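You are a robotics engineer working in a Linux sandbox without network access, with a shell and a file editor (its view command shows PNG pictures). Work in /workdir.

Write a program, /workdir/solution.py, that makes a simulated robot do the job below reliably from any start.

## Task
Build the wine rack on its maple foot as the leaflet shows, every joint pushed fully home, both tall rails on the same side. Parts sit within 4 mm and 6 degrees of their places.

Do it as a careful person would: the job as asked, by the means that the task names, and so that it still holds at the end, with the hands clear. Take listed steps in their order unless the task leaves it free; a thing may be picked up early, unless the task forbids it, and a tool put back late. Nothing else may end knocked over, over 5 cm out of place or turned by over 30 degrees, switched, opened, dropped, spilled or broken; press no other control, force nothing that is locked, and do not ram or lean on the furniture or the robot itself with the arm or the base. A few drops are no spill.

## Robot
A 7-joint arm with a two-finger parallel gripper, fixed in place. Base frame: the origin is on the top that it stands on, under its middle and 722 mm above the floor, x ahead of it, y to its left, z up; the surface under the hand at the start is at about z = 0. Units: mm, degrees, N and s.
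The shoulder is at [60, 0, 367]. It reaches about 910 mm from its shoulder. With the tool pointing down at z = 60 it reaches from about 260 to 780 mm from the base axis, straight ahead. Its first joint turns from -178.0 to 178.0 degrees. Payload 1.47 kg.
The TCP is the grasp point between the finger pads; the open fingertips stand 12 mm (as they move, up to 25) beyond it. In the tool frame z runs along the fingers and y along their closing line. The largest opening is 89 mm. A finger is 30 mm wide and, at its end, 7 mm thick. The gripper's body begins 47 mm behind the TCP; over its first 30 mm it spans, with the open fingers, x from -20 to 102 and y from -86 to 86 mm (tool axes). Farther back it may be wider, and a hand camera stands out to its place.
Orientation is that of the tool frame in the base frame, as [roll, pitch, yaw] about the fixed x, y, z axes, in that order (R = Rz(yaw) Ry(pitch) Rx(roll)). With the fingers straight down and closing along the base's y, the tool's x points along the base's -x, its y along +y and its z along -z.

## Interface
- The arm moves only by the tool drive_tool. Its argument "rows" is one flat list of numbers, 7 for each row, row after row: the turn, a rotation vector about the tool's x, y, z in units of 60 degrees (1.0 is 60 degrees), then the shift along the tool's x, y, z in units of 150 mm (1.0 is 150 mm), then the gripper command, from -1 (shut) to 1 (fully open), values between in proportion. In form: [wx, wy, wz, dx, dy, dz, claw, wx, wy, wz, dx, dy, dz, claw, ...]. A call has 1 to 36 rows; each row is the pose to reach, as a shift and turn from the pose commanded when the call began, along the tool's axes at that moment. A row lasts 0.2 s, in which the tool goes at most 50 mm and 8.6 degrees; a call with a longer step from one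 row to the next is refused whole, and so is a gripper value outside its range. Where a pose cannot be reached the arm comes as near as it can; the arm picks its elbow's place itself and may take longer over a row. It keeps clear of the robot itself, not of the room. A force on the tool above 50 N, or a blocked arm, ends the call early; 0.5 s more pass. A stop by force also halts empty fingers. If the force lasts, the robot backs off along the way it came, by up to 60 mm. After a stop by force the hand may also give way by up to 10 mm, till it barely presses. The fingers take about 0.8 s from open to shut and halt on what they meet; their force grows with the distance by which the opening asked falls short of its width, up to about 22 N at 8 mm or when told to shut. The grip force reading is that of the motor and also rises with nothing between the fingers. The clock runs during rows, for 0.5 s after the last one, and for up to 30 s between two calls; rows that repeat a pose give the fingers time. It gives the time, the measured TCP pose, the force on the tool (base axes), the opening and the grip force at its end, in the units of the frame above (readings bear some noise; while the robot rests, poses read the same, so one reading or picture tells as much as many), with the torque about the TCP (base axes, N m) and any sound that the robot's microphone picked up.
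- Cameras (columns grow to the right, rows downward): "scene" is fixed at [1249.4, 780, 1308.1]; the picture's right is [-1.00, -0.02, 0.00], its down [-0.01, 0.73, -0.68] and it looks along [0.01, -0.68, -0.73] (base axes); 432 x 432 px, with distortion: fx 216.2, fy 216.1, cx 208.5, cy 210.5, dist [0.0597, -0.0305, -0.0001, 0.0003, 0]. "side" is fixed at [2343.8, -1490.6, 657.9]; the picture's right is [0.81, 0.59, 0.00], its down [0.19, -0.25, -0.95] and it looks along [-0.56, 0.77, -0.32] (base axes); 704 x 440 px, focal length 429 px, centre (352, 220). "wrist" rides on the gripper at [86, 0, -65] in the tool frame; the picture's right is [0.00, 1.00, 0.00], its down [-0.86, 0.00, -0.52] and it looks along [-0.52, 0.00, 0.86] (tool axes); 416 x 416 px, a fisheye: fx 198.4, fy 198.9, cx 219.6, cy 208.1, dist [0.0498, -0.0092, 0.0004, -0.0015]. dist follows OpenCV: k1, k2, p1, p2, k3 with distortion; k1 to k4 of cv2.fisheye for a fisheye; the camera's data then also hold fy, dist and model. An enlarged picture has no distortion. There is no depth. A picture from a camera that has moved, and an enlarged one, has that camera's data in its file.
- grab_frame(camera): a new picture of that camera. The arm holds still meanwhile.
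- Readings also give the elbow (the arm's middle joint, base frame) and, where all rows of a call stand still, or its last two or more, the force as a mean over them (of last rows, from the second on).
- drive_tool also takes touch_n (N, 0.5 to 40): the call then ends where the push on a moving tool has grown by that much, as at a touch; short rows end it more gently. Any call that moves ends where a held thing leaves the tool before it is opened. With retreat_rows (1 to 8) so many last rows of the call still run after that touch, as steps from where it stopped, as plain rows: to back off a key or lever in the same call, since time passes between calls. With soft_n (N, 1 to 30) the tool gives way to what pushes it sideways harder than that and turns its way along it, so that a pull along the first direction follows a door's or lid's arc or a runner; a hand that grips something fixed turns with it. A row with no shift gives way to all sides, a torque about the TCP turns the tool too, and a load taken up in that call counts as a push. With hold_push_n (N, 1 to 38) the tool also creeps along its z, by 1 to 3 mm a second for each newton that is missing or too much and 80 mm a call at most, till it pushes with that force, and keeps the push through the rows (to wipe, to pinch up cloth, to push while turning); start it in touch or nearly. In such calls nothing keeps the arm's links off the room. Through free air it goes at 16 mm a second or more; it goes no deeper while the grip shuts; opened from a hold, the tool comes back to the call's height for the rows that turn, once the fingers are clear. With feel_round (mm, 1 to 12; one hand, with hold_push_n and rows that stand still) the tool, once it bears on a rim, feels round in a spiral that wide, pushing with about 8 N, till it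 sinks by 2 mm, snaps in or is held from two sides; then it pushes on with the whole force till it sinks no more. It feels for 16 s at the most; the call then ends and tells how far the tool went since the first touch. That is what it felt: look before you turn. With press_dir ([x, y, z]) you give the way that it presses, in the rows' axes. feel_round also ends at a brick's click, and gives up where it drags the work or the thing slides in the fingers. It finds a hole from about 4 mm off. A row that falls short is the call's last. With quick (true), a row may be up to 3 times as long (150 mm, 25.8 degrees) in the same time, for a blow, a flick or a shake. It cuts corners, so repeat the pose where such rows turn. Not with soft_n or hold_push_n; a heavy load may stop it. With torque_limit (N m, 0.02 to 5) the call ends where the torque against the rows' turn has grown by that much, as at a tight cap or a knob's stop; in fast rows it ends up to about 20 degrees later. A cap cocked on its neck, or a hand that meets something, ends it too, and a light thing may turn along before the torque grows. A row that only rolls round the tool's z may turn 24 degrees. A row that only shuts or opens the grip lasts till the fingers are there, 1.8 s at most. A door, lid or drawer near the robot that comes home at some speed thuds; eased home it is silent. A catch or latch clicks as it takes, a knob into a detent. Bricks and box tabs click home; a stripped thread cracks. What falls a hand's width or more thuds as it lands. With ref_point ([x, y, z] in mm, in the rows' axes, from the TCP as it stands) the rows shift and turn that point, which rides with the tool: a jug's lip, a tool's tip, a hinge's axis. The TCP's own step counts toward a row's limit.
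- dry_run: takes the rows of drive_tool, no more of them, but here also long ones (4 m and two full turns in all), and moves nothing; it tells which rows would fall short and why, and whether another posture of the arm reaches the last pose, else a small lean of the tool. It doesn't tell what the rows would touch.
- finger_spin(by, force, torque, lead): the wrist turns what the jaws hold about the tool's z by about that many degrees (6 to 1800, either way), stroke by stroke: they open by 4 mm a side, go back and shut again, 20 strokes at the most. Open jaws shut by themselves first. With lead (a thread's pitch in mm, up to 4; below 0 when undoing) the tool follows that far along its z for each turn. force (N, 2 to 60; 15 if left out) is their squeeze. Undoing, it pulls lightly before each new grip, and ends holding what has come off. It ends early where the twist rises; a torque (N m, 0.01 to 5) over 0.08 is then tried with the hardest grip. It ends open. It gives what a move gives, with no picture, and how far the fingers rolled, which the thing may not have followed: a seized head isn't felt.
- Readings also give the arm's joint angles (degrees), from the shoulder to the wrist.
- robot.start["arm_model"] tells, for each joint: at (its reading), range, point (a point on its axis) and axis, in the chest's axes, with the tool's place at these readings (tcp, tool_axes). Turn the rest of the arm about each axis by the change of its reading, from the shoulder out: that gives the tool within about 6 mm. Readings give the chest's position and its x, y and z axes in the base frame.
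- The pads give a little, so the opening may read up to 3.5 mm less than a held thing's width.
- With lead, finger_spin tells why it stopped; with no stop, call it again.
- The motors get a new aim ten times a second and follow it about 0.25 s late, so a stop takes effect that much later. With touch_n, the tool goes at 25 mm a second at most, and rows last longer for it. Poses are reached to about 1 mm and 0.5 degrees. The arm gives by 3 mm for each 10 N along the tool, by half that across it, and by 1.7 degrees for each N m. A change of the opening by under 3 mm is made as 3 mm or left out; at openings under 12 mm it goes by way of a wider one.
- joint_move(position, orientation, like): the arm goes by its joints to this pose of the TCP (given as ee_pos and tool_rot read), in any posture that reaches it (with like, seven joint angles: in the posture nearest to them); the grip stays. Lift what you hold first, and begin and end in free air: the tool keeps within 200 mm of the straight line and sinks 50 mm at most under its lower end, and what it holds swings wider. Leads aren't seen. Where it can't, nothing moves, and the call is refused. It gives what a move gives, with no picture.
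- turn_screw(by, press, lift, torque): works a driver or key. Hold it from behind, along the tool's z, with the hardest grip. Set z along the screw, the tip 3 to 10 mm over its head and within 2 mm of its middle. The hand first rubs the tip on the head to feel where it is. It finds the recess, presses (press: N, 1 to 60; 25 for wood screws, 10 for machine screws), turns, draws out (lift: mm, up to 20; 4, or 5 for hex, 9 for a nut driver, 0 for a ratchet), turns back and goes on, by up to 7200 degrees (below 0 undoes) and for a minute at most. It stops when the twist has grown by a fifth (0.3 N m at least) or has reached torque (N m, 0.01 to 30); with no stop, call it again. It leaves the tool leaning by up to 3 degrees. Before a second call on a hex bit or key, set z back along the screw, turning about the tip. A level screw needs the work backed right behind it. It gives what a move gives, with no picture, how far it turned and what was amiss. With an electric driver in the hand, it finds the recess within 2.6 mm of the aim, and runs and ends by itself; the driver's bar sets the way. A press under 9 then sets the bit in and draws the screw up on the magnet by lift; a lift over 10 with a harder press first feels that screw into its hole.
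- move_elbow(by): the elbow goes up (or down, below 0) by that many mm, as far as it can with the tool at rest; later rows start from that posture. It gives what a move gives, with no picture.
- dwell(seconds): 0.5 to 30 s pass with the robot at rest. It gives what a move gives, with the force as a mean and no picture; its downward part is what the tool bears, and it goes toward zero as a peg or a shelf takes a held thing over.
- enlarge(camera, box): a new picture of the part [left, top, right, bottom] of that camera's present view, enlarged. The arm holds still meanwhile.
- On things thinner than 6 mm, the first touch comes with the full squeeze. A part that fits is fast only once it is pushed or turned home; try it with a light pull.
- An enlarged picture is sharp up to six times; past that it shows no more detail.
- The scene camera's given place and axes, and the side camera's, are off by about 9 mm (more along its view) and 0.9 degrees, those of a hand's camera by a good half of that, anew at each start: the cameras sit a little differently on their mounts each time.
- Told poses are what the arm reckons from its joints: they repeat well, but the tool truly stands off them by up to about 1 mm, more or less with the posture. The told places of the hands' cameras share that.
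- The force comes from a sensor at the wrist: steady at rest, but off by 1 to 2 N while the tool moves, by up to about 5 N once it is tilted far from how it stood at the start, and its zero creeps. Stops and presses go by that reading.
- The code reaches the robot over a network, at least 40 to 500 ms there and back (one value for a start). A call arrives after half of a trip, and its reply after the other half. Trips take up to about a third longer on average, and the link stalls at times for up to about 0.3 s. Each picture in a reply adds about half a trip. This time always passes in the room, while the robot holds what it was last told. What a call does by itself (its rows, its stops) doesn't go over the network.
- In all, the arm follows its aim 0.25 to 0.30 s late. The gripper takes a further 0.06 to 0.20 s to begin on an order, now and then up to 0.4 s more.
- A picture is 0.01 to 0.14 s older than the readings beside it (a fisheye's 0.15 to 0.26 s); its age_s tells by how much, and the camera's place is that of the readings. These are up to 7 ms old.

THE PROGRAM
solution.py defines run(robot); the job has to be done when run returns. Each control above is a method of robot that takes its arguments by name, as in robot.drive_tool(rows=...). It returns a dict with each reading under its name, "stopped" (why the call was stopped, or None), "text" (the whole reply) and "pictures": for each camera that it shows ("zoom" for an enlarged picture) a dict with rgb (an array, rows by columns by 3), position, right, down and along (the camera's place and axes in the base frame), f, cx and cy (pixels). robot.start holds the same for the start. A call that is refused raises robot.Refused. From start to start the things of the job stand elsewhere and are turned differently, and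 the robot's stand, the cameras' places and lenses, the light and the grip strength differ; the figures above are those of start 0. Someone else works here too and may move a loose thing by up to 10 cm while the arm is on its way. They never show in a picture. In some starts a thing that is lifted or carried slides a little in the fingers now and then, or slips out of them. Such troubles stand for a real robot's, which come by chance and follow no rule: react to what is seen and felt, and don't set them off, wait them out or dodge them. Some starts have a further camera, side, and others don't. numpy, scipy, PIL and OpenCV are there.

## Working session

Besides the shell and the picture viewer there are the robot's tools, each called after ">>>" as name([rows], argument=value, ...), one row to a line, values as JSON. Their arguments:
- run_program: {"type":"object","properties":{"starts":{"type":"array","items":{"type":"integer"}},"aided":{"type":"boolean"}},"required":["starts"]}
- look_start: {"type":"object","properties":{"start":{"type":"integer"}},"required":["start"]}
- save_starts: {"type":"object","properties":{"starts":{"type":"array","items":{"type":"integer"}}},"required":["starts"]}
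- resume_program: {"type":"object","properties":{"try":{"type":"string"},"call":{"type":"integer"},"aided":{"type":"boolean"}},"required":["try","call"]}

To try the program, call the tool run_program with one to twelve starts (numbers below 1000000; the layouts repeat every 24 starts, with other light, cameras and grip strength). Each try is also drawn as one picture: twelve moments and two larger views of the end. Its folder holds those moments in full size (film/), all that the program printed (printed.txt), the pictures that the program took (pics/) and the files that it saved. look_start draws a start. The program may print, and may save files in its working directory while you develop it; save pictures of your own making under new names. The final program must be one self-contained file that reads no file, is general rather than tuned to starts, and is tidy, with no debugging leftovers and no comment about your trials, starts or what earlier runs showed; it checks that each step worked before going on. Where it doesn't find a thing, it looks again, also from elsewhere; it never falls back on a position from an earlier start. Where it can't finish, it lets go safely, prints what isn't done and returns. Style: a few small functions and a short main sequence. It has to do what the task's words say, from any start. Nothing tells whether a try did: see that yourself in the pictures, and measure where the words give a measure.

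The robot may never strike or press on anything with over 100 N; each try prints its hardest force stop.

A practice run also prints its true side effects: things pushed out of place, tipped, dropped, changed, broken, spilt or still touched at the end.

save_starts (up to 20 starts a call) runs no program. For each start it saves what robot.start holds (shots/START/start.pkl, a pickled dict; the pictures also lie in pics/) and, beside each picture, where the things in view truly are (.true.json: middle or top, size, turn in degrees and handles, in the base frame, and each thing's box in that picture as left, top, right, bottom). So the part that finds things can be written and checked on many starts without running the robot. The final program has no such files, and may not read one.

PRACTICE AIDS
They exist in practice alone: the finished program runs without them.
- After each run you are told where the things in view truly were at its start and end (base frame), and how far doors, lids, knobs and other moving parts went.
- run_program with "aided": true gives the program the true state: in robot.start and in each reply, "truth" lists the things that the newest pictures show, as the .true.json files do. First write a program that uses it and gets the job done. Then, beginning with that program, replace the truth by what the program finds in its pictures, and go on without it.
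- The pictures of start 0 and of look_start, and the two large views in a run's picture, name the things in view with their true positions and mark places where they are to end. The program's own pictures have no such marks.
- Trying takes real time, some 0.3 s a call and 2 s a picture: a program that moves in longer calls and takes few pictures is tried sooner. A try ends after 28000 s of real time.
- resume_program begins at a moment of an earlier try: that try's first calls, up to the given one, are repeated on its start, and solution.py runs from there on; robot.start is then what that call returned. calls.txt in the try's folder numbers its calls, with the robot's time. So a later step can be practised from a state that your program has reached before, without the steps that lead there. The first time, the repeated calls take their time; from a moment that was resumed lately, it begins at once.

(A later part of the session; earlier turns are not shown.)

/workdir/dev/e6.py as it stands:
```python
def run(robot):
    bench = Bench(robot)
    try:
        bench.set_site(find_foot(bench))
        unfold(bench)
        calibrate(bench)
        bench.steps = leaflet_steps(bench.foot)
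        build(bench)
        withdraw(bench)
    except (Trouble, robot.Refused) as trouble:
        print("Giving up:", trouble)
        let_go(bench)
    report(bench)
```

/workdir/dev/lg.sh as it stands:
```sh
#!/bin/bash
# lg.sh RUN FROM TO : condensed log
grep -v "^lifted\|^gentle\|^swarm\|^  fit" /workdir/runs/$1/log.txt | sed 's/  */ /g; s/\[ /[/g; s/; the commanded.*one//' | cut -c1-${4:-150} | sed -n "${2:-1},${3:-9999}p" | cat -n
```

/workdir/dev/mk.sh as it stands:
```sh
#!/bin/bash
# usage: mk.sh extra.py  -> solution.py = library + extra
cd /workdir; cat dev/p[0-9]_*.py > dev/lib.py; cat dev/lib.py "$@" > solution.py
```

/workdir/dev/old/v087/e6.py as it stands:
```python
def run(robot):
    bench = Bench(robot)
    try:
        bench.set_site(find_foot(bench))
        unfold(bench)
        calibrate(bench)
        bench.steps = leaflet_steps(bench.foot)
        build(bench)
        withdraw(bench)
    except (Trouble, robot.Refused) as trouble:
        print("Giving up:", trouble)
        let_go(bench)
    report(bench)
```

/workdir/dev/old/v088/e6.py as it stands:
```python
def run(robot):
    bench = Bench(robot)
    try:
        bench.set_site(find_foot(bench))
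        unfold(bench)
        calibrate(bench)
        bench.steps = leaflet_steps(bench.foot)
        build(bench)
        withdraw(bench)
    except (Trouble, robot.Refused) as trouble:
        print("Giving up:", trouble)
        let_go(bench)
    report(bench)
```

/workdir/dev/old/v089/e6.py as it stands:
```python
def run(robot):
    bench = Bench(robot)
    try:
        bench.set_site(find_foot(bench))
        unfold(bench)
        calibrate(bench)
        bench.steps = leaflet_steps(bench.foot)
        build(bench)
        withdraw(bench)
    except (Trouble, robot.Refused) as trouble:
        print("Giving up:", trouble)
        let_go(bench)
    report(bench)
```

```bash
cd /workdir/dev; wc -l p*.py e6.py; cat p7_work.py
```

```text
  141 p0_geometry.py
  183 p1_robot.py
  144 p2_shapes.py
  212 p3_vision.py
  259 p4_bench.py
  180 p5_survey.py
  315 p6_handling.py
  323 p7_work.py
   24 p9_debug.py
   13 e6.py
 1794 total
# ---------------------------------------------------------------- taking a part and fitting it

SEARCH = ((0, 0), (-2, 0), (2, 0), (-1, 2), (-1, -2), (1, 2), (1, -2), (-4, 0), (4, 0))  # where a seat is tried
PATIENCE = 11  # setbacks in a row


def features(part):
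    """Groups of points that enlarged pictures of a part should take in."""
    points = part.shape.skin
    if part.shape.turned or (part.shape is RUNNER and part.fitted):
        return [apply(part.pose, points)]
    along = points[:, int(part.shape is FOOT)]
    return [apply(part.pose, points[side * along > 0.55 * along.max()]) for side in (-1, 1)]


def look_at(bench, *parts):
    bench.hand.rest()
    return [bench.eye.close(points) for part in parts for points in features(part)]


def inspect(bench, part):
    """Measures a loose part from where the hand is. Tells whether it is near to how it was thought to be."""
    shape, before, views, others = part.shape, part.pose, look_at(bench, part), bench.others(part)
    save(bench, "inspect", views=views, part=part)  # DEBUG
    pose, support, _ = best_fit(shape, [before], views, others)
    if shape is FINIAL and (support < 0.8 or not part.upright):
        pose, support, _ = best_fit(shape, [before, *guesses(bench, shape, part.middle)], views, others)
    log("inspect", shape.name, between(before, pose), support)  # DEBUG
    if support < 0.62:
        raise Trouble(f"a {shape.name} is not where it was")
    part.pose = pose @ frame(yaw=-between(before, pose)[5] * shape.turned)
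    return length(pose[:3, 3] - before[:3, 3]) < 6 and pose[:3, 2] @ before[:3, 2] > 0.985


def check_grip(bench):
    if bench.hand.width < 5:
        raise Trouble(f"a {bench.held.shape.name} is not in the fingers")


def pull_up(hand, idle):
    """Lifts what the fingers hold; where it sticks, by a steady pull that yields sideways. Tells whether it came."""
    start = hand.aim[2, 3]
    hand.move(raised(hand.aim, LIFT), touch_n=10, rest=2)
    for _ in range(70):
        pull, risen = hand.force - idle, hand.pose[2, 3] - start
        log("lifted", hand.width, pull, risen, hand.aim[2, 3] - start, hand.state["time"])  # DEBUG
        if risen > LIFT - 4 and length(pull) < 6:
            return True
        if risen > LIFT + 25:
            break
        step = np.minimum((pull + 15 * Z) * [0.15, 0.15, 0.45], [4, 4, hand.pose[2, 3] + 10 - hand.aim[2, 3]])
        hand.move(shifted(hand.aim, step), pace=4, rest=2)
    return False


def take(bench, part, hold, taking):
    """Takes a part and lifts it. Tells whether it did, or whether a close look calls for another plan."""
    hand, on_part = bench.hand, inverse(part.pose) @ taking.tool
    hand.grip(taking.opening)
    bench.travel(backed(taking.tool, taking.back), swings=[taking.swing])
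    if not inspect(bench, part):
        return False
    tool = part.pose @ on_part
    hand.move(backed(tool, taking.back - 5))
    if hand.move(tool, touch_n=6) and length(between(tool, hand.pose)[:3]) > 3:
        log("met", between(tool, hand.pose), hand.force, hand.width, hand.state["moment"])  # DEBUG
        hand.move(backed(tool, taking.back))
        raise Trouble(f"the fingers met something on their way to a {part.shape.name}")
    idle = hand.force
    hand.grip(0)
    log("gripped", hand.width, hand.state["finger_force"], hand.force - idle)  # DEBUG
    if not pull_up(hand, idle):
        hand.move(tool, touch_n=6)
        hand.grip(taking.opening)
        hand.move(backed(hand.aim, taking.back))
        raise Trouble(f"a {part.shape.name} is caught where it stands")
    bench.held, bench.in_hand, bench.hold = part, inverse(hold.grip), hold
    free, high = lift_off(tool, taking.back)
    hand.move(free, pace=12)
    if not (part.shape.turned and bench.pass_by(shifted(high, bench.inward(high[:3, 3])))):
        hand.move(high, pace=12)
    check_grip(bench)
    return True


def measure_load(bench, views):
    """Finds how the held part sits in the fingers; it may have slid down or turned between the pads."""
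    part, flat = bench.held, 0.3 * (not bench.held.shape.turned)
    pivot = apply(inverse(bench.in_hand), [0, 0, fingertip(0) - 10])
    fit = refine(part.shape, part.pose, views, [1, 1, 1, 0.2, 0.1, flat], pivot=pivot)
    tilts = np.array([0, -1, 1, -2, 2]) * (12 if part.shape is FINIAL else 3)
    poses = [raised(part.pose, -drop) @ frame(pivot, pitch=tilt) @ frame(-pivot)
             for drop, tilt in product((0, 4, 8, 12), tilts)]
    slid = max((refine(part.shape, pose, views, [2, 1, 3, 0.2, 3, flat], pivot=pivot) for pose in poses),
               key=lambda fit: fit.evidence)
    log("in hand", between(part.pose, fit.pose), fit.support, between(part.pose, slid.pose), slid.support, bench.hand.width)  # DEBUG
    pose, support, _ = slid if slid.support > fit.support + 0.06 else fit
    if support < 0.55:
        raise Trouble(f"a {part.shape.name} does not sit in the fingers as it should")
    part.pose, bench.in_hand = pose, inverse(bench.hand.pose) @ pose


def measure_supports(bench, supports, views):
    """Finds what the held part is to sit on; the rest of the rack goes with that."""
    seen = {}
    for below in supports:
        others = bench.others(below) + bench.held.boxes
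        pose, support, _ = refine(below.shape, below.pose, views, [1.5, 1.5, 0.7, 0.1, 0.1, 0.5], others=others)
        log("support", below.shape.name, between(below.pose, pose), support)  # DEBUG
        if support > 0.6:
            seen[below] = pose
    if not seen:
        raise Trouble("the rack is not where it was")
    drift = np.mean([pose[:3, 3] - below.pose[:3, 3] for below, pose in seen.items()], 0) * [1, 1, 0]
    for part in bench.rack:
        part.pose = seen.get(part, shifted(part.pose, drift))


def measure(bench, slot):
    """Measures the held part and its seat in the same pictures. Gives the seat, turned as the part is."""
    check_grip(bench)
    part, supports = bench.held, list({anchor.part: None for anchor, _ in slot.anchors})
    part.pose = bench.hand.pose @ bench.in_hand
    views = look_at(bench, part, *supports)
    save(bench, "measure", views=views, part=part, supports=supports)  # DEBUG
    measure_load(bench, views)
    measure_supports(bench, supports, views)
    turn = wrap(heading(part.pose[:3, 0]) - heading(slot.seat[:3, 0]))
    return slot.seat @ frame(yaw=turn if part.shape.turned else 180 * round(turn / 180))


def feel_down(hand, pose, beyond, force, pace=30):
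    """Goes down through a pose until the push has grown by a force. Gives how far above the pose the tool ends."""
    hand.move(raised(pose, -beyond), pace=pace, touch_n=force)
    return hand.pose[2, 3] - pose[2, 3]


def engage(hand, shape, goal, stages):
    """Feels the held part into its seat through the stages of its entry. Gives the goal as felt; None after a miss."""
    if stages:
        high = feel_down(hand, stages[0], 12, 8)
        log("rests", high, hand.force, str(hand.state["stopped"])[:18])  # DEBUG
        if high > 9:
            return None
        goal = raised(goal, high)
        hand.move(*(raised(pose, high) for pose in stages), touch_n=14)
        log("entered", between(hand.aim, hand.pose), hand.force, str(hand.state["stopped"])[:18])  # DEBUG
    gap = feel_down(hand, goal, 3, 6, pace=1.5) if shape.turned else feel_down(hand, goal, 6, 9)
    log("down", gap, between(goal, hand.pose), hand.force, hand.width, str(hand.state["stopped"])[:18])  # DEBUG
    return goal if gap < (4 if shape.turned else ENTRY[shape] - 5) else None


def lower_into(bench, seat, entry):
    """Lowers the held part into a seat and pushes it home, or lifts it after a miss. Tells whether it went in."""
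    hand, shape, grip = bench.hand, bench.held.shape, inverse(bench.in_hand)
    goal, above, *stages = (seat @ pose @ grip for pose in (np.eye(4), *entry))
    hand.move(above, pace=15, rest=1)
    if (goal := engage(hand, shape, goal, stages)) is None:
        hand.move(raised(hand.aim, above[2, 3] - hand.aim[2, 3]), pace=8)
        return False
    gap = feel_down(hand, goal, 11, 12)
    hand.move(raised(goal, gap))
    log("pushed", gap, hand.force)  # DEBUG
    # A jammed board could take the rack along if it were drawn out; rocked between loose fingers, it drops in.
    if gap > 2.5 and not shape.turned:
        hand.grip(hand.width + 4)
        hand.move(*(hand.aim @ frame(side * Y) for side in (5, -5, 7, -7, 0)), pace=1.5)
    return True


def insert(bench, slot, leaving):
    hover = raised(leaving.tool, HOVER[slot.shape])
    bench.carry(hover, leaving.swing)
    for shift in SEARCH:
        seat = measure(bench, slot)
        if (seat @ inverse(bench.in_hand))[:3, 2] @ leaving.tool[:3, 2] < 0.99:
            raise Trouble(f"a {slot.shape.name} has turned in the fingers")
        if lower_into(bench, seat @ frame([*shift, 0]), leaving.entry):
            return
        bench.hand.move(hover, pace=15)
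    raise Trouble(f"a {slot.shape.name} does not go in")


def release(bench, leaving):
    hand, part = bench.hand, bench.held
    part.pose, bench.held = hand.pose @ bench.in_hand, None
    hand.grip(leaving.opening)
    hand.move(backed(hand.aim, leaving.back), pace=20)


def verify(bench, slot, part):
    """Looks whether a part sits in its slot. One that stands proud stays loose, to be fitted again."""
    if part.shape in (TALL, LOW):
        bench.travel(*bench.viewpoints(part.middle))
    seat, views = slot.seat, look_at(bench, part)
    save(bench, "verify", views=views, part=part)  # DEBUG
    slack = [1, 1, 2, 0.5, 1, 0.5 * (not part.shape.turned)]
    fits = [refine(part.shape, pose, views, slack, others=bench.others(part)) for pose in proud_poses(slot)]
    pose, support, _ = max(fits, key=lambda fit: fit.support + 0.1 * (fit is fits[0]))
    log("verify", between(seat, pose), support, np.array([fit[1] for fit in fits]))  # DEBUG
    if support < 0.6:
        raise Trouble(f"a {part.shape.name} is not in its place")
    offset = np.abs(apply(pose, part.shape.skin) - apply(seat, part.shape.skin)).max()
    if offset < 3 and (support > 0.84 or part.shape is not FINIAL):
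        part.pose, part.fitted, slot.part = seat, True, part
        bench.setbacks, bench.parked = 0, []
    else:
        part.pose, bench.setbacks = pose, bench.setbacks + 1


def set_down(bench, leaving):
    """Puts the held part down at a free spot, by touch."""
    hand, part = bench.hand, bench.held
    bench.carry(raised(leaving.tool, HOVER[part.shape]), leaving.swing)
    check_grip(bench)
    hand.move(raised(leaving.tool, 30), pace=15)
    hand.move(raised(leaving.tool, -3), touch_n=4)
    log("set down", between(leaving.tool, hand.pose), hand.force)  # DEBUG
    release(bench, leaving)
    bench.parked.append(part.middle)


def assemble(bench, part, hold, taking, leaving):
    if take(bench, part, hold, taking):
        goal = leaving.tool @ bench.in_hand
        slot = min(bench.open_slots(), key=lambda slot: length(slot.seat[:3, 3] - goal[:3, 3]))
        insert(bench, slot, leaving)
        release(bench, leaving)
        verify(bench, slot, part)


def park(bench, part, hold, taking, leaving):
    if take(bench, part, hold, taking):
        set_down(bench, leaving)
        inspect(bench, part)


def drag(bench, part, start, end, swing):
    hand = bench.hand
    hand.grip(0)
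    bench.travel(backed(start, BACKS[0]), swings=[swing])
    if hand.move(start, raised(start, -8), touch_n=4):
        hand.move(shifted(hand.aim, (end - start)[:3, 3]), pace=3, hold_push_n=5)
        log("dragged", between(end, hand.pose), hand.force, hand.state["stopped"])  # DEBUG
        hand.aim = hand.pose
    hand.move(backed(hand.aim, BACKS[0]), pace=8)
    bench.parked.append(part.middle)
    survey(bench)


def choose(bench):
    """What to do next and its plan: fill an open slot, or make room for that. After setbacks it tries other grips."""
    shapes = [slot.shape for slot in bench.open_slots()]
    shape = min(shapes, key=lambda shape: any(part.upright for part in bench.loose(shape)))
    slots = [slot for slot in bench.open_slots() if slot.shape is shape]
    options = ((park, plans_ahead), (assemble, plans_to_fit), (park, plans_to_clear), (drag, plans_to_drag))
    for (action, planner), bench.swings in product(options, (SWINGS[:1], SWINGS)):
        if found := list(islice(planner(bench, slots), bench.setbacks // 2 + 1)):
            return action, found[-1]
    raise Trouble(f"no {shape.name} is to be had")


def advance(bench):
    save(bench, "fit")  # DEBUG
    action, plan = choose(bench)
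    if action is drag: log("----- drag", plan[0].shape.name, between(bench.site, plan[1]), between(bench.site, plan[2])[:3], plan[3], bench.hand.state["time"])  # DEBUG
    else: part, hold, taking, leaving = plan; log("=====" if action is assemble else "-----", part.shape.name, apply(inverse(bench.site), part.middle).round(), part.upright, between(frame(roll=180), inverse(part.pose) @ taking.tool), *taking[1:4], *leaving[1:4], bench.hand.state["time"])  # DEBUG
    action(bench, *plan)


def empty_hand(bench):
    """Gets the hand clear, and puts down what it still holds."""
    bench.hand.rest()
    bench.held = bench.held if bench.hand.width > 5 else None
    bench.back_away()
    if bench.held:
        part, hold = bench.held, bench.hold._replace(grip=inverse(bench.in_hand))
        spots = free_spots(bench, part) + lying_spots(bench, part)
        leaving = way_out(bench, part, hold, [raised(spot, drop) for drop in (0, 5, 10, 20) for spot in spots], [[]])
        if not leaving:
            raise Trouble(f"there is no place to put down a {part.shape.name}")
        set_down(bench, leaving)


def build(bench):
    """Fills the slots step by step. After any trouble it frees the hand and looks at everything anew."""
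    in_doubt = True
    for _ in range(80):
        if not bench.open_slots() or bench.setbacks > PATIENCE or len(bench.parked) > 8:
            break
        try:
            if in_doubt:
                empty_hand(bench)
                survey(bench)
            in_doubt = False
            advance(bench)
        except Trouble as trouble:
            print("Trying again:", trouble)
            log("TROUBLE", bench.hand.state["time"], apply(inverse(bench.site), bench.hand.pose[:3, 3]).round(), trouble)  # DEBUG
            in_doubt, bench.setbacks = True, bench.setbacks + 1


def withdraw(bench):
    """Frees the hand and takes it well clear of the rack."""
    empty_hand(bench)
    bench.travel(*(pose for height in (150, 60) for pose in bench.viewpoints(apply(bench.site, height * Z))))


def let_go(bench):
    """Lowers what the hand holds until it rests on something, opens the fingers and draws them back."""
    hand = bench.hand
    if bench.held:
        hand.move(raised(hand.aim, -hand.aim[2, 3]), touch_n=4)
        hand.grip(hand.width + 12)
        hand.move(backed(hand.aim, BACKS[0]), touch_n=8)


def report(bench):
    fitted = [part.shape for part in bench.rack]
    left = [f"{KIT[shape] - fitted.count(shape)} x {shape.name}" for shape in KIT if fitted.count(shape) < KIT[shape]]
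    print("Not fitted: " + ", ".join(left) if left else "The rack is built.")
```

```bash
cd /workdir/dev; ./lg.sh 093_start3068 100 140 220; cat p4_bench.py
```

```text
     1	pushed -0.11 [0.6 -0.4 -1.3]
     2	verify [0.52 0.18 0.67 -0.01 -0.06 -0.07] 0.97 [0.97 0.85 0.76 0.66 0.59 0.77 0.39 0.42 0.83 0.34 0.36 0.35 0.33 0.27 0.46 0.44 0.28]
     3	===== low rail [31. -362. 24.] True [-44.81 -5.03 -54.54 -16.07 31.78 -4.61] 32 55 0 32 55 0 502.6
     4	inspect low rail [-0.18 -0.17 0.1 -0.12 -0.21 -0.01] 0.87
     5	gripped 13.9 19.8 [-2.1 8.6 3.7]
     6	in hand [1.12 0.07 0.22 0.01 -0.01 -0.26] 0.42 [-2.98 0.32 -13.84 0.02 1.29 -0.64] 0.72 11.9
     7	support runner [0.88 -0.15 0.21 -0. -0.01 -0.05] 0.94
     8	support runner [0.67 -0.12 0.17 0. -0. 0.07] 0.97
     9	rests 11.38 [0.4 0.7 -1. ] stopped in row 2: 
    10	in hand [-0.2 0.53 -0.36 0.01 0.02 0.04] 0.37 [-2.84 0.47 -3.16 -0.01 2.98 0.01] 0.43 11.9
    11	TROUBLE 540.5 [-61. -43. 261.] a low rail does not sit in the fingers as it should
    12	set down [2.24 0.58 -2.47 0.13 -0.09 0.14] [0.1 -0.3 -0.2]
    13	rack [-3.32 -8.41 -0.13 -0.05 -0.11 2.19] [0.38 0.6 0.25 0.26 0.29 0.27]
    14	leaflet [-230. 20. -12. -2.83 -26.9 -11.78] 475.0 192
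    15	seen finial [186.91 171.2 0.78 0.13 -0.06 0.08] [531.4 -218.63 12.78] 0.96
    16	seen finial [10.01 413.71 -13.86 0.02 0.07 0.08] [354.84 24.14 -1.86] 0.92
    17	seen finial [188.77 240.96 0.08 0.02 -0.07 0.08] [533.35 -148.87 12.08] 0.89
    18	seen low rail [29.97 -276.86 -1.86 -0.01 0.02 0.61] [373.82 -666.46 10.14] 0.84
    19	seen finial [-147.34 385.46 -0.79 112.54 26.16 -112.88] [197.45 -3.89 11.21] 0.71
    20	===== low rail [30. -277. 24.] True [0.56 0. -38.55 -0. 15. 0. ] 28 55 0 28 55 0 598.3
    21	inspect low rail [0.46 -0.39 0.03 -0.07 0.02 0.07] 0.92
    22	gripped 11.9 20.2 [-0.5 -0.5 -0.3]
    23	TROUBLE 640.4 [-177. -169. 328.] the arm was stopped on its way: the arm was blocked (forearm on something outside)
    24	set down [-0.06 0.69 -0.28 -0.11 -0. 0.02] [-0.1 -0.3 -0.1]
    25	rack [-3.71 -8.26 -0.13 -0.05 -0.11 2.1 ] [0.39 0.6 0.25 0.26 0.47 0.28]
    26	leaflet [-230. 20. -12. -2.83 -26.9 -11.78] 526.0 192
    27	seen finial [186.97 171.02 0.55 0.13 -0.07 0.08] [531.45 -218.81 12.55] 0.93
    28	seen finial [10.2 412.38 -13.27 0.01 0.09 0.08] [355.02 22.8 -1.27] 0.92
    29	seen low rail [29.42 307.68 -2. -0.09 0.06 -0.21] [374.09 -81.93 10. ] 0.87
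    30	seen finial [188.12 241. -0.11 0.02 -0.08 0.08] [532.7 -148.83 11.89] 0.83
    31	seen finial [-148.41 386.11 -1.21 110.86 28.59 -111.22] [196.38 -3.25 10.79] 0.7
    32	===== low rail [29. 308. 23.] True [-0.56 0. -38.55 0. -15. -0. ] 28 55 0 28 55 0 703.9
    33	inspect low rail [0.68 0.5 0.26 -0.03 0.13 0.05] 0.88
    34	gripped 11.9 20.0 [0. 0.1 -0.1]
    35	in hand [-0.59 0.18 -0.5 -0. -0.03 -0.09] 0.59 [0.28 0.42 -5.69 0.01 0.25 0.05] 0.87 11.9
    36	support runner [-0.02 0. -0.04 0. 0. 0.06] 0.24
    37	support runner [1.48 0.47 0.07 -0. 0. -0.07] 0.5
    38	TROUBLE 744.5 [-60. 2. 245.] the rack is not where it was
    39	set down [-0.03 -0.11 0.46 -0.02 -0.05 -0.13] [0.2 0. -0.7]
    40	rack [-3.22 -8.15 -0.13 -0.05 -0.11 2.28] [0.42 0.6 0.26 0.27 0.44 0.29]
    41	leaflet [-230. 20. -12. -2.83 -26.9 -11.78] 517.0 192
# ---------------------------------------------------------------- the bench, and getting about over it

BOARD_TOP = 12
BOARD = box((-130, 190), (-400, 400), (-BOARD_TOP, 0))  # these are in the frame of the foot
SHELF_EDGE, INLAND = (-335, 0, 688), (50, 270, np.inf)
HOLDERS = [box((-97, 157), (351, 385), (0, 18))] + [box((x - 11, x + 11), (y - 15, y + 15), (0, 10))
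                                                    for x, y in product((-50, 110), (-195, -251, -307, -363))]
SHEET, SHEET_LEAN = (420, 297), -27
BEHIND_BOARD = moved_boxes(frame([-162, 0, -BOARD_TOP], pitch=SHEET_LEAN),  # where the leaflet may lean
                           [box((-250, 0), (-360, 130), (0, 300)), box((-250, -45), (130, 250), (0, 320))])
UNSEEN = Shape("unseen things", [box((-130, 190), (-400, 400), (0, 165))])
TABLE = box((-1500, 1500), (-1500, 1500), (-50, 0))


def leaning(arm, pose, angle):
    """A tool pose with the fingers swung towards the robot."""
    return nudge([*pose[:3, 3], *angle * unit(np.cross(Z, pose[:3, 3] - arm.shoulder))]) @ shifted(pose, -pose[:3, 3])


def detours(arm, pose):
    """Poses above and round a pose."""
    yield backed(pose, 60)
    for i, (x, y, z, lean) in enumerate(np.random.default_rng(0).uniform([-1, -1, 0, -1], 1, (70, 4))):
        yield shifted(leaning(arm, pose, 25 * lean), (60 + 3 * i) * np.array([x, y, 1.2 * z]))


class Bench:
    """The robot, and what it knows of the things in front of it."""

    def __init__(self, robot):
        self.hand = Hand(robot)
        self.eye = Eye(self.hand)
        self.foot, self.site, self.parts, self.leaflet = None, None, [], []
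        self.held, self.hold, self.in_hand, self.swings = None, None, None, SWINGS
        self.steps, self.parked, self.setbacks = [], [], 0

    def set_site(self, foot):
        self.foot, self.site = Part(FOOT, foot), foot
        self.foot.fitted = True
        self.parts = [self.foot, Part(UNSEEN, foot)]
        self.eye.fixtures, self.leaflet = moved_boxes(foot, [BOARD] + HOLDERS), moved_boxes(foot, BEHIND_BOARD)
        self.hand.arm.shelf = foot @ frame(SHELF_EDGE)

    def floor(self, at):
        """The height of the board or the table at places."""
        return BOARD_TOP * (np.abs(apply(inverse(self.site @ BOARD[0]), at)) < BOARD[1])[..., :2].all(-1)

    def inward(self, at):
        """The shifts that bring places in from the table's edges, to where a thing that falls stays on it."""
        local = apply(inverse(self.site), at)
        return (np.minimum(local, INLAND) - local) @ self.site[:3, :3].T

    def others(self, *skipped):
        return boxes_of(part for part in self.parts if part not in (self.held, *skipped) and part.shape is not UNSEEN)

    def obstacles(self, *skipped):
        fixtures = STAND + [TABLE] + self.eye.fixtures + self.leaflet
        return fixtures + boxes_of(part for part in self.parts if part not in (self.held, *skipped))

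    @property
    def rack(self):
        return [part for part in self.parts if part.fitted]

    def open_slots(self):
        """The empty slots of the leaflet's first step that is not done."""
        return next(filter(None, ([slot for slot in step if not slot.part] for step in self.steps)), [])

    def loose(self, *shapes):
        return [part for part in self.parts if part.shape in shapes and not part.fitted]

    def bulk(self, width):
        """Points on the hand and its load."""
        load = [apply(self.in_hand, self.held.shape.skin)] if self.held else []
        return np.concatenate([BODY_SKIN, finger_skin(round(width)), *load])

    def leg_is_clear(self, start, end, ends, width):
        """Whether the hand and its load stay clear on a move by the joints, more widely away from the route's ends."""
        points, obstacles, span, arm = self.bulk(width), self.obstacles(), np.abs(end - start), self.hand.arm
        elbow_margin = min(40, arm.elbow_room(self.hand.joints) - 3)
        for share in np.linspace(1, 0, int(span.max() / 3) + 3, endpoint=False) if span.any() else [1]:
            joints = start + share * (end - start)
            tool = arm.chain(joints)[2]
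            margin = min(22, 2 + 0.15 * length(ends - tool[:3, 3], axis=1).min())
            if not clear(apply(tool, points), obstacles, margin) or arm.elbow_room(joints) < elbow_margin:
                return False
        return True

    def route(self, start, end, width):
        """Postures that lead from one posture to another: straight there, or the shortest clear way through detours."""
        arm, stops = self.hand.arm, [start, end]
        ends = np.array([arm.chain(joints)[2][:3, 3] for joints in stops])

        @lru_cache(maxsize=None)
        def passable(a, b):
            return self.leg_is_clear(stops[a], stops[b], ends, width)
        if not passable(1, 1):
            return None
        if passable(0, 1):
            return [end]
        for origin in (start, end):
            for pose, swing in product(detours(arm, arm.chain(origin)[2]), {0, arm.swing_of(origin)}):
                if (joints := arm.posture(pose, swing)) is not None and self.leg_is_clear(joints, joints, ends, width):
                    stops.append(joints)
        places = np.array([[*arm.chain(joints)[2][:3, 3], *3 * joints] for joints in stops])
        costs = length(places[:, None] - places, axis=2) + 150
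        if self.held:
            costs += 5 * length(self.inward(places[:, :3]), axis=1)
        for _ in range(600):
            before, path = dijkstra(costs, indices=0, return_predecessors=True)[1], [1]
            while path[0] > 0:
                path.insert(0, before[path[0]])
            if path[0] < 0:
                break
            blocked = next((leg for leg in zip(path, path[1:]) if not passable(*leg)), None)
            if not blocked:
                return [stops[i] for i in path[1:]]
            costs[blocked] = np.inf
        return None

    def go(self, goal, swing=0):
        """Goes to a goal if there is a clear way, and tells whether it did. Where the arm strays, it plans anew."""
        hand, end, rolls = self.hand, self.hand.arm.posture(goal, swing), self.held and self.held.shape.turned
        for gently in (rolls, rolls, False, False):
            if end is None or not (stops := self.route(hand.joints, end, hand.width)):
                break
            if all(hand.swing(joints, goal if joints is end else None, gently) for joints in stops):
                return True
        return False

    def travel(self, *goals, swings=SWINGS):
        """Goes to the first of the goals that there is a clear way to, with the elbow up if that can be done."""
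        if not any(self.go(goal, swing) for swing, goal in product(swings, goals)):
            raise Trouble("there is no clear way")

    def back_away(self):
        """Takes the hand out of a tight place by touch, the way that leaves it the most room."""
        hand, obstacles = self.hand, self.obstacles()
        points = apply(hand.pose, self.bulk(hand.width))

        def room(way):
            return sum(distances(points + far * way, obstacles, 20).sum() for far in (10, 25, 40, 60))
        if not clear(points, obstacles, 2):
            way = max([Z, -hand.pose[:3, 2], *unit(radials(45) + Z)], key=room)
            log("back away", way)  # DEBUG
            hand.move(shifted(hand.aim, 60 * way), touch_n=8)

    def pass_by(self, pose):
        """Takes the load to a pose, or a little above it, if there is ample room. Tells whether it did."""
        hand, points, vias = self.hand, self.bulk(self.hand.width), []
        for up, angle in product((0, 20, 40), (0, 10, 20, 30)):
            via = raised(leaning(hand.arm, pose, angle), up)
            if clear(apply(via, points), self.obstacles(), 18) and (joints := hand.arm.posture(via)) is not None:
                if self.leg_is_clear(hand.joints, joints, np.array([hand.aim[:3, 3], via[:3, 3]]), hand.width):
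                    return self.go(via)
                vias.append(via)
        return any(map(self.go, vias[:1]))

    def carry(self, goal, swing):
        """Brings the load to a goal. One that can roll keeps over the board, off the rack and the table's edge."""
        along = self.site[:3, 1]
        far = np.clip((self.hand.aim - goal)[:3, 3] @ along, -320, 320)
        for share in np.linspace(1, 0, round(abs(far) / 160), endpoint=False) if self.held.shape.turned else ():
            via = shifted(goal, share * far * along)
            if (np.abs(apply(inverse(self.foot.pose), via[:3, 3])[:2]) > (RAIL_X + 10, BAR_Y + 30)).any():
                self.pass_by(via)
        self.travel(goal, swings=[swing])

    def viewpoints(self, target):
        """Tool poses that point the camera at a target, those with a free view first; other ones after each setback."""
        bearing, camera, poses = heading(target - self.hand.arm.shoulder), self.eye.place[:3, 3], []
        for pitch, turn in product((16, 0, -16, -32), np.roll([0, 45, -45, 90, -90], -(self.setbacks // 2))):
            pose = downward([0, 0, 0], bearing + turn, pitch)
            poses.append(shifted(pose, target - apply(pose, camera + 340 * unit(np.array([-0.28, 0, 1])))))
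        return sorted(poses, key=lambda pose: hidden(apply(pose, camera), target[None] + 30 * Z, self.others())[0])


def sight_foot(bench, view, area):
    """The foot as a view shows it, with its x away from the robot, and the support for the less certain of its bars."""
    def support(pose):
        return min(refine(BAR, pose @ frame(y * Y), [view], np.zeros(6), (1,)).support for y in (-BAR_Y, BAR_Y))
    matches = [match for lift in (-8, 0, 8) for match in by_edges(FOOT, [view], area, BOARD_TOP + lift, 3)]
    poses = [refine(FOOT, pose, [view], [8, 8, 8, 0.5, 0.5, 3]).pose for pose, score in matches if score > 0.3]
    pose = max(poses, key=support, default=area[0])
    return pose @ frame(yaw=180 * ((pose[:3, 3] - bench.hand.arm.shoulder) @ pose[:3, 0] < 0)), support(pose)


def find_foot(bench):
    """Looks round from where the hand is, moving only the wrist: it turns, and then also tilts to either side."""
    hand, first = bench.hand, bench.hand.joints
    for tilt, spin in product((0, -25, 25), (0, 80, 160, 240)):
        if tilt or spin:
            hand.swing(first + [0, 0, 0, 0, tilt, 0, -np.sign(first[6]) * spin])
        view = bench.eye.wide()
        pose, support = sight_foot(bench, view, around(view.camera[:3, 3], 480))
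        log("foot", (tilt, spin), pose[:3, 3], support)  # DEBUG
        if support > 0.8:
            return frame([*pose[:2, 3], BOARD_TOP], heading(pose[:3, 0]))
    raise Trouble("the foot is not to be seen")


def unfolding(bench, turns):
    """Postures that bring the elbow out from under the shelf, stand the upper arm up and line up the joints."""
    arm, now, front = bench.hand.arm, bench.hand.joints, heading(bench.site[:3, 0])
    points, axes, tool = arm.chain(now)
    idle = np.linalg.svd(np.c_[np.cross(axes, tool[:3, 3] - points), axes].T)[2][-1]

    def postures(swing, lift, turn):
        swung, bend = now + swing * idle, np.array([0, 0, 0, -1, 0, 1, 0])
        turned = np.r_[np.clip(swung[0] + turn, front - 165, 165), swung[1:]]
        return np.array([now, swung + lift * bend, turned + lift * bend, turned + 15 * bend,
                         [turned[0], 0, front - turned[0], 103, 0, 77, now[6]], [front, 12, 0, 103, 0, 65, 0]])

    def danger(joints):
        tool = arm.chain(joints)[2]
        rooms = (arm.elbow_room(joints), (inverse(arm.shelf) @ tool)[0, 3] / 2 + 20, tool[2, 3] - 235)
        return np.exp(-np.array(rooms) / 10).sum()

    def cost(path):
        dangers = [danger(joints) for a, b in zip(path, path[1:]) for joints in np.linspace(a, b, 6)]
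        return sum(dangers) + np.abs(path[2] - now).sum() / 3000
    return min((postures(*way) for way in product((0, 25, -25), (0, 6), turns)), key=cost)[1:]


def unfold(bench):
    hand = bench.hand
    for turns in ((0, 15, -15, 30, -30, 45, 60, 75), (0, 15, -15), (0,)):
        if all(np.abs(joints - hand.joints).max() < 1 or hand.swing(joints) for joints in unfolding(bench, turns)):
            return
    raise Trouble("the arm cannot unfold")


def calibrate(bench):
    """Finds how the camera sits on the hand, and the foot's exact place, from several views of the foot."""
    guess, eye, sightings = bench.foot.pose, bench.eye, []
    for turn, x, y in ((-80, 40, 0), (0, 0, -60), (80, 60, -20), (0, 60, 40)):
        yaw = heading(guess[:3, 3] - bench.hand.arm.shoulder) + turn
        bench.travel(*(downward(apply(guess, [x + out, y, 205]), yaw) for out in (0, 40, 80)))
        view = eye.wide()
        pose = sight_foot(bench, view, around(guess[:3, 3], 130))[0]
        views = [eye.close(apply(pose, [[-115, y, 26], [115, y, 26]])) for y in (-BAR_Y, BAR_Y)]
        pose, support, _ = refine(FOOT, pose, views, [3, 3, 3, 1, 1, 1], (2, 1, 1))
        log("sighting", between(guess, pose), support)  # DEBUG
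        if support > 0.85:
            sightings.append((view.camera, inverse(view.camera) @ pose))
    if len(sightings) < 3:
        raise Trouble("the foot could not be measured")

    def foot(x):
        return guess @ frame([x[6], x[7], 0], x[8])

    def misfit(x):
        gaps = [between(foot(x), camera @ nudge(x[:6]) @ seen) * [1, 1, 1, 2, 2, 4] for camera, seen in sightings]
        return np.r_[np.ravel(gaps), x[:3] / 20, x[3:6] / 3]
    fit = least_squares(misfit, np.zeros(9))
    log("mount", fit.x[:6], "foot", foot(fit.x)[:3, 3], heading(foot(fit.x)[:3, 0]), "worst", np.abs(fit.fun).max())  # DEBUG
    eye.mount = nudge(fit.x[:6])
    bench.set_site(foot(fit.x))
```

View /workdir/runs/093_start3068/film.png

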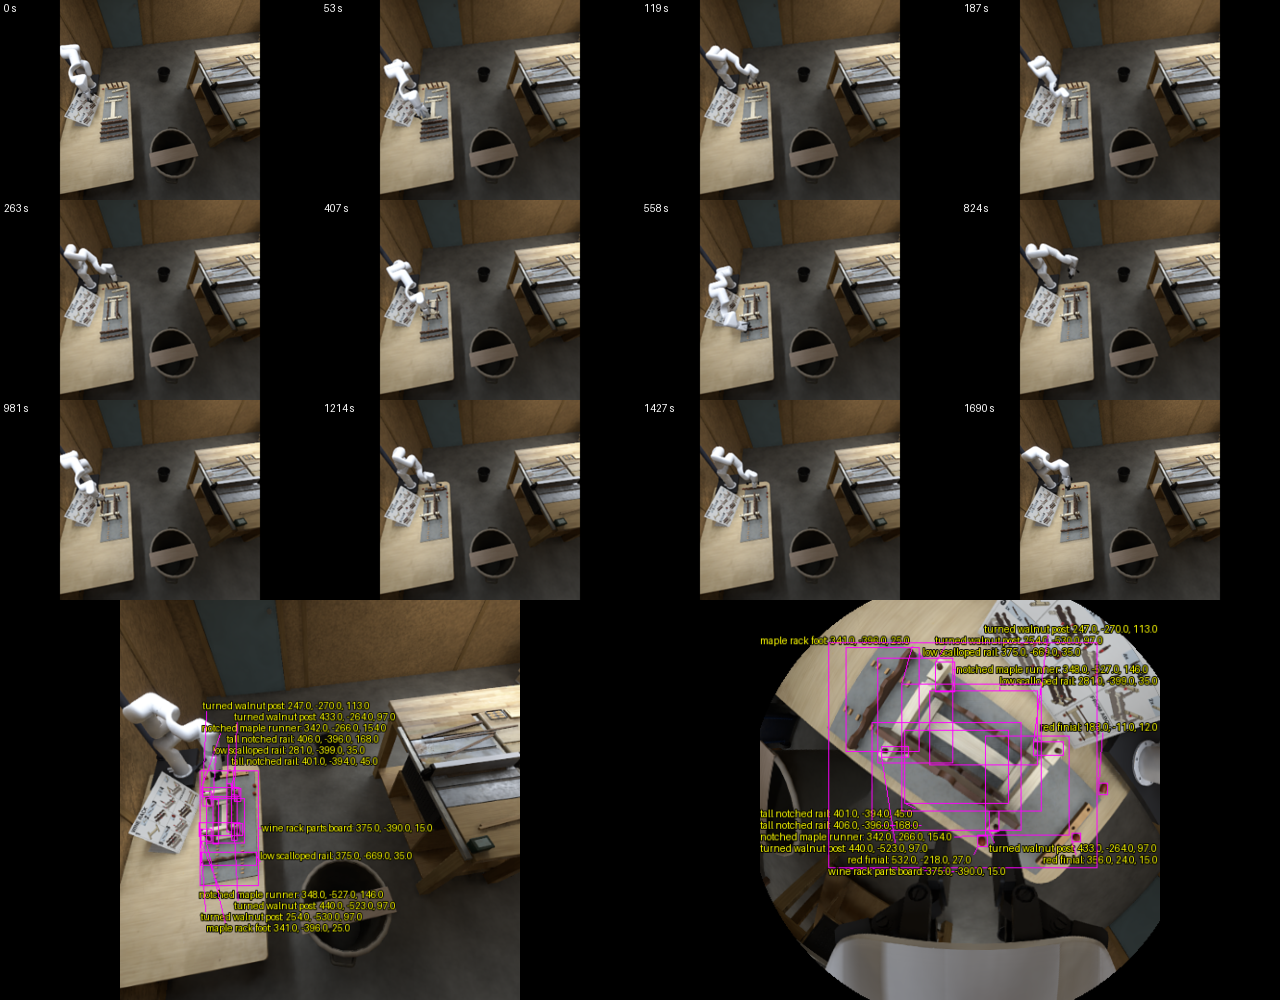

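```bash
cd /workdir/dev; export OMP_NUM_THREADS=1 OPENBLAS_NUM_THREADS=1; ./mk.sh 2>/dev/null; cd /workdir; dev/mk.sh dev/e6.py; cd dev; cat t59.py; python -W ignore t59.py 093_start3068 0532.2; cp /tmp/a.png /tmp/a1.png; python -W ignore t59.py 093_start3068 0540.5; grep -n "" ../runs/093_start3068/calls.txt | awk -F'[ :]+' '{print}' | grep -E " (5[0-9][0-9])\.[0-9]" | cut -c1-200 | head -90
```

```text
from ck import *
f=[f for f in cks(sys.argv[1],'measure') if abs(float(f.split('/')[-1].split('_')[0])-float(sys.argv[2]))<1][0]
d,vs=ck(f); p=d['more']['part']
mont([overlay(v,[(p.shape,p.pose)],k=1.5) for v in vs],len(vs),1.0,'/tmp/a.png')
333:333 501.5 s joint_move
334:334 502.6 s dwell
335:335 502.8 s enlarge
336:336 503.0 s enlarge
337:337 507.3 s drive_tool
338:338 508.8 s joint_move
339:339 509.9 s joint_move
340:340 511.8 s joint_move
341:341 512.9 s dwell
342:342 513.1 s enlarge
343:343 513.3 s enlarge
344:344 515.1 s drive_tool
345:345 517.7 s drive_tool
346:346 519.8 s drive_tool
347:347 521.9 s drive_tool
348:348 522.7 s drive_tool
349:349 524.2 s drive_tool
350:350 526.4 s joint_move
351:351 527.9 s joint_move
352:352 529.6 s joint_move
353:353 531.1 s joint_move
354:354 532.2 s dwell
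355:355 532.4 s enlarge
356:356 532.6 s enlarge
357:357 532.9 s enlarge
358:358 533.1 s enlarge
359:359 535.4 s drive_tool
360:360 537.0 s drive_tool
361:361 538.1 s drive_tool
362:362 539.3 s drive_tool
363:363 540.5 s dwell
364:364 540.6 s enlarge
365:365 540.8 s enlarge
366:366 541.1 s enlarge
367:367 541.3 s enlarge
368:368 543.4 s dwell
369:369 546.0 s joint_move
370:370 547.1 s joint_move
371:371 549.3 s joint_move
372:372 550.6 s joint_move
373:373 551.9 s joint_move
374:374 553.7 s drive_tool
375:375 555.8 s drive_tool
376:376 557.9 s drive_tool
377:377 559.9 s drive_tool
378:378 561.8 s joint_move
379:379 563.6 s joint_move
380:380 566.0 s drive_tool
381:381 567.2 s dwell
382:382 567.4 s grab_frame
383:383 569.6 s joint_move
384:384 570.8 s dwell
385:385 570.9 s grab_frame
386:386 572.9 s joint_move
387:387 574.1 s dwell
388:388 574.2 s grab_frame
389:389 576.5 s joint_move
390:390 578.6 s joint_move
391:391 580.7 s joint_move
392:392 582.7 s joint_move
393:393 583.8 s dwell
394:394 584.0 s grab_frame
395:395 585.6 s joint_move
396:396 587.1 s joint_move
397:397 588.7 s joint_move
398:398 590.3 s joint_move
399:399 591.5 s dwell
400:400 591.7 s grab_frame
401:401 593.7 s joint_move
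402:402 594.9 s dwell
403:403 595.0 s grab_frame
404:404 597.1 s joint_move
405:405 598.3 s dwell
406:406 598.4 s grab_frame
```

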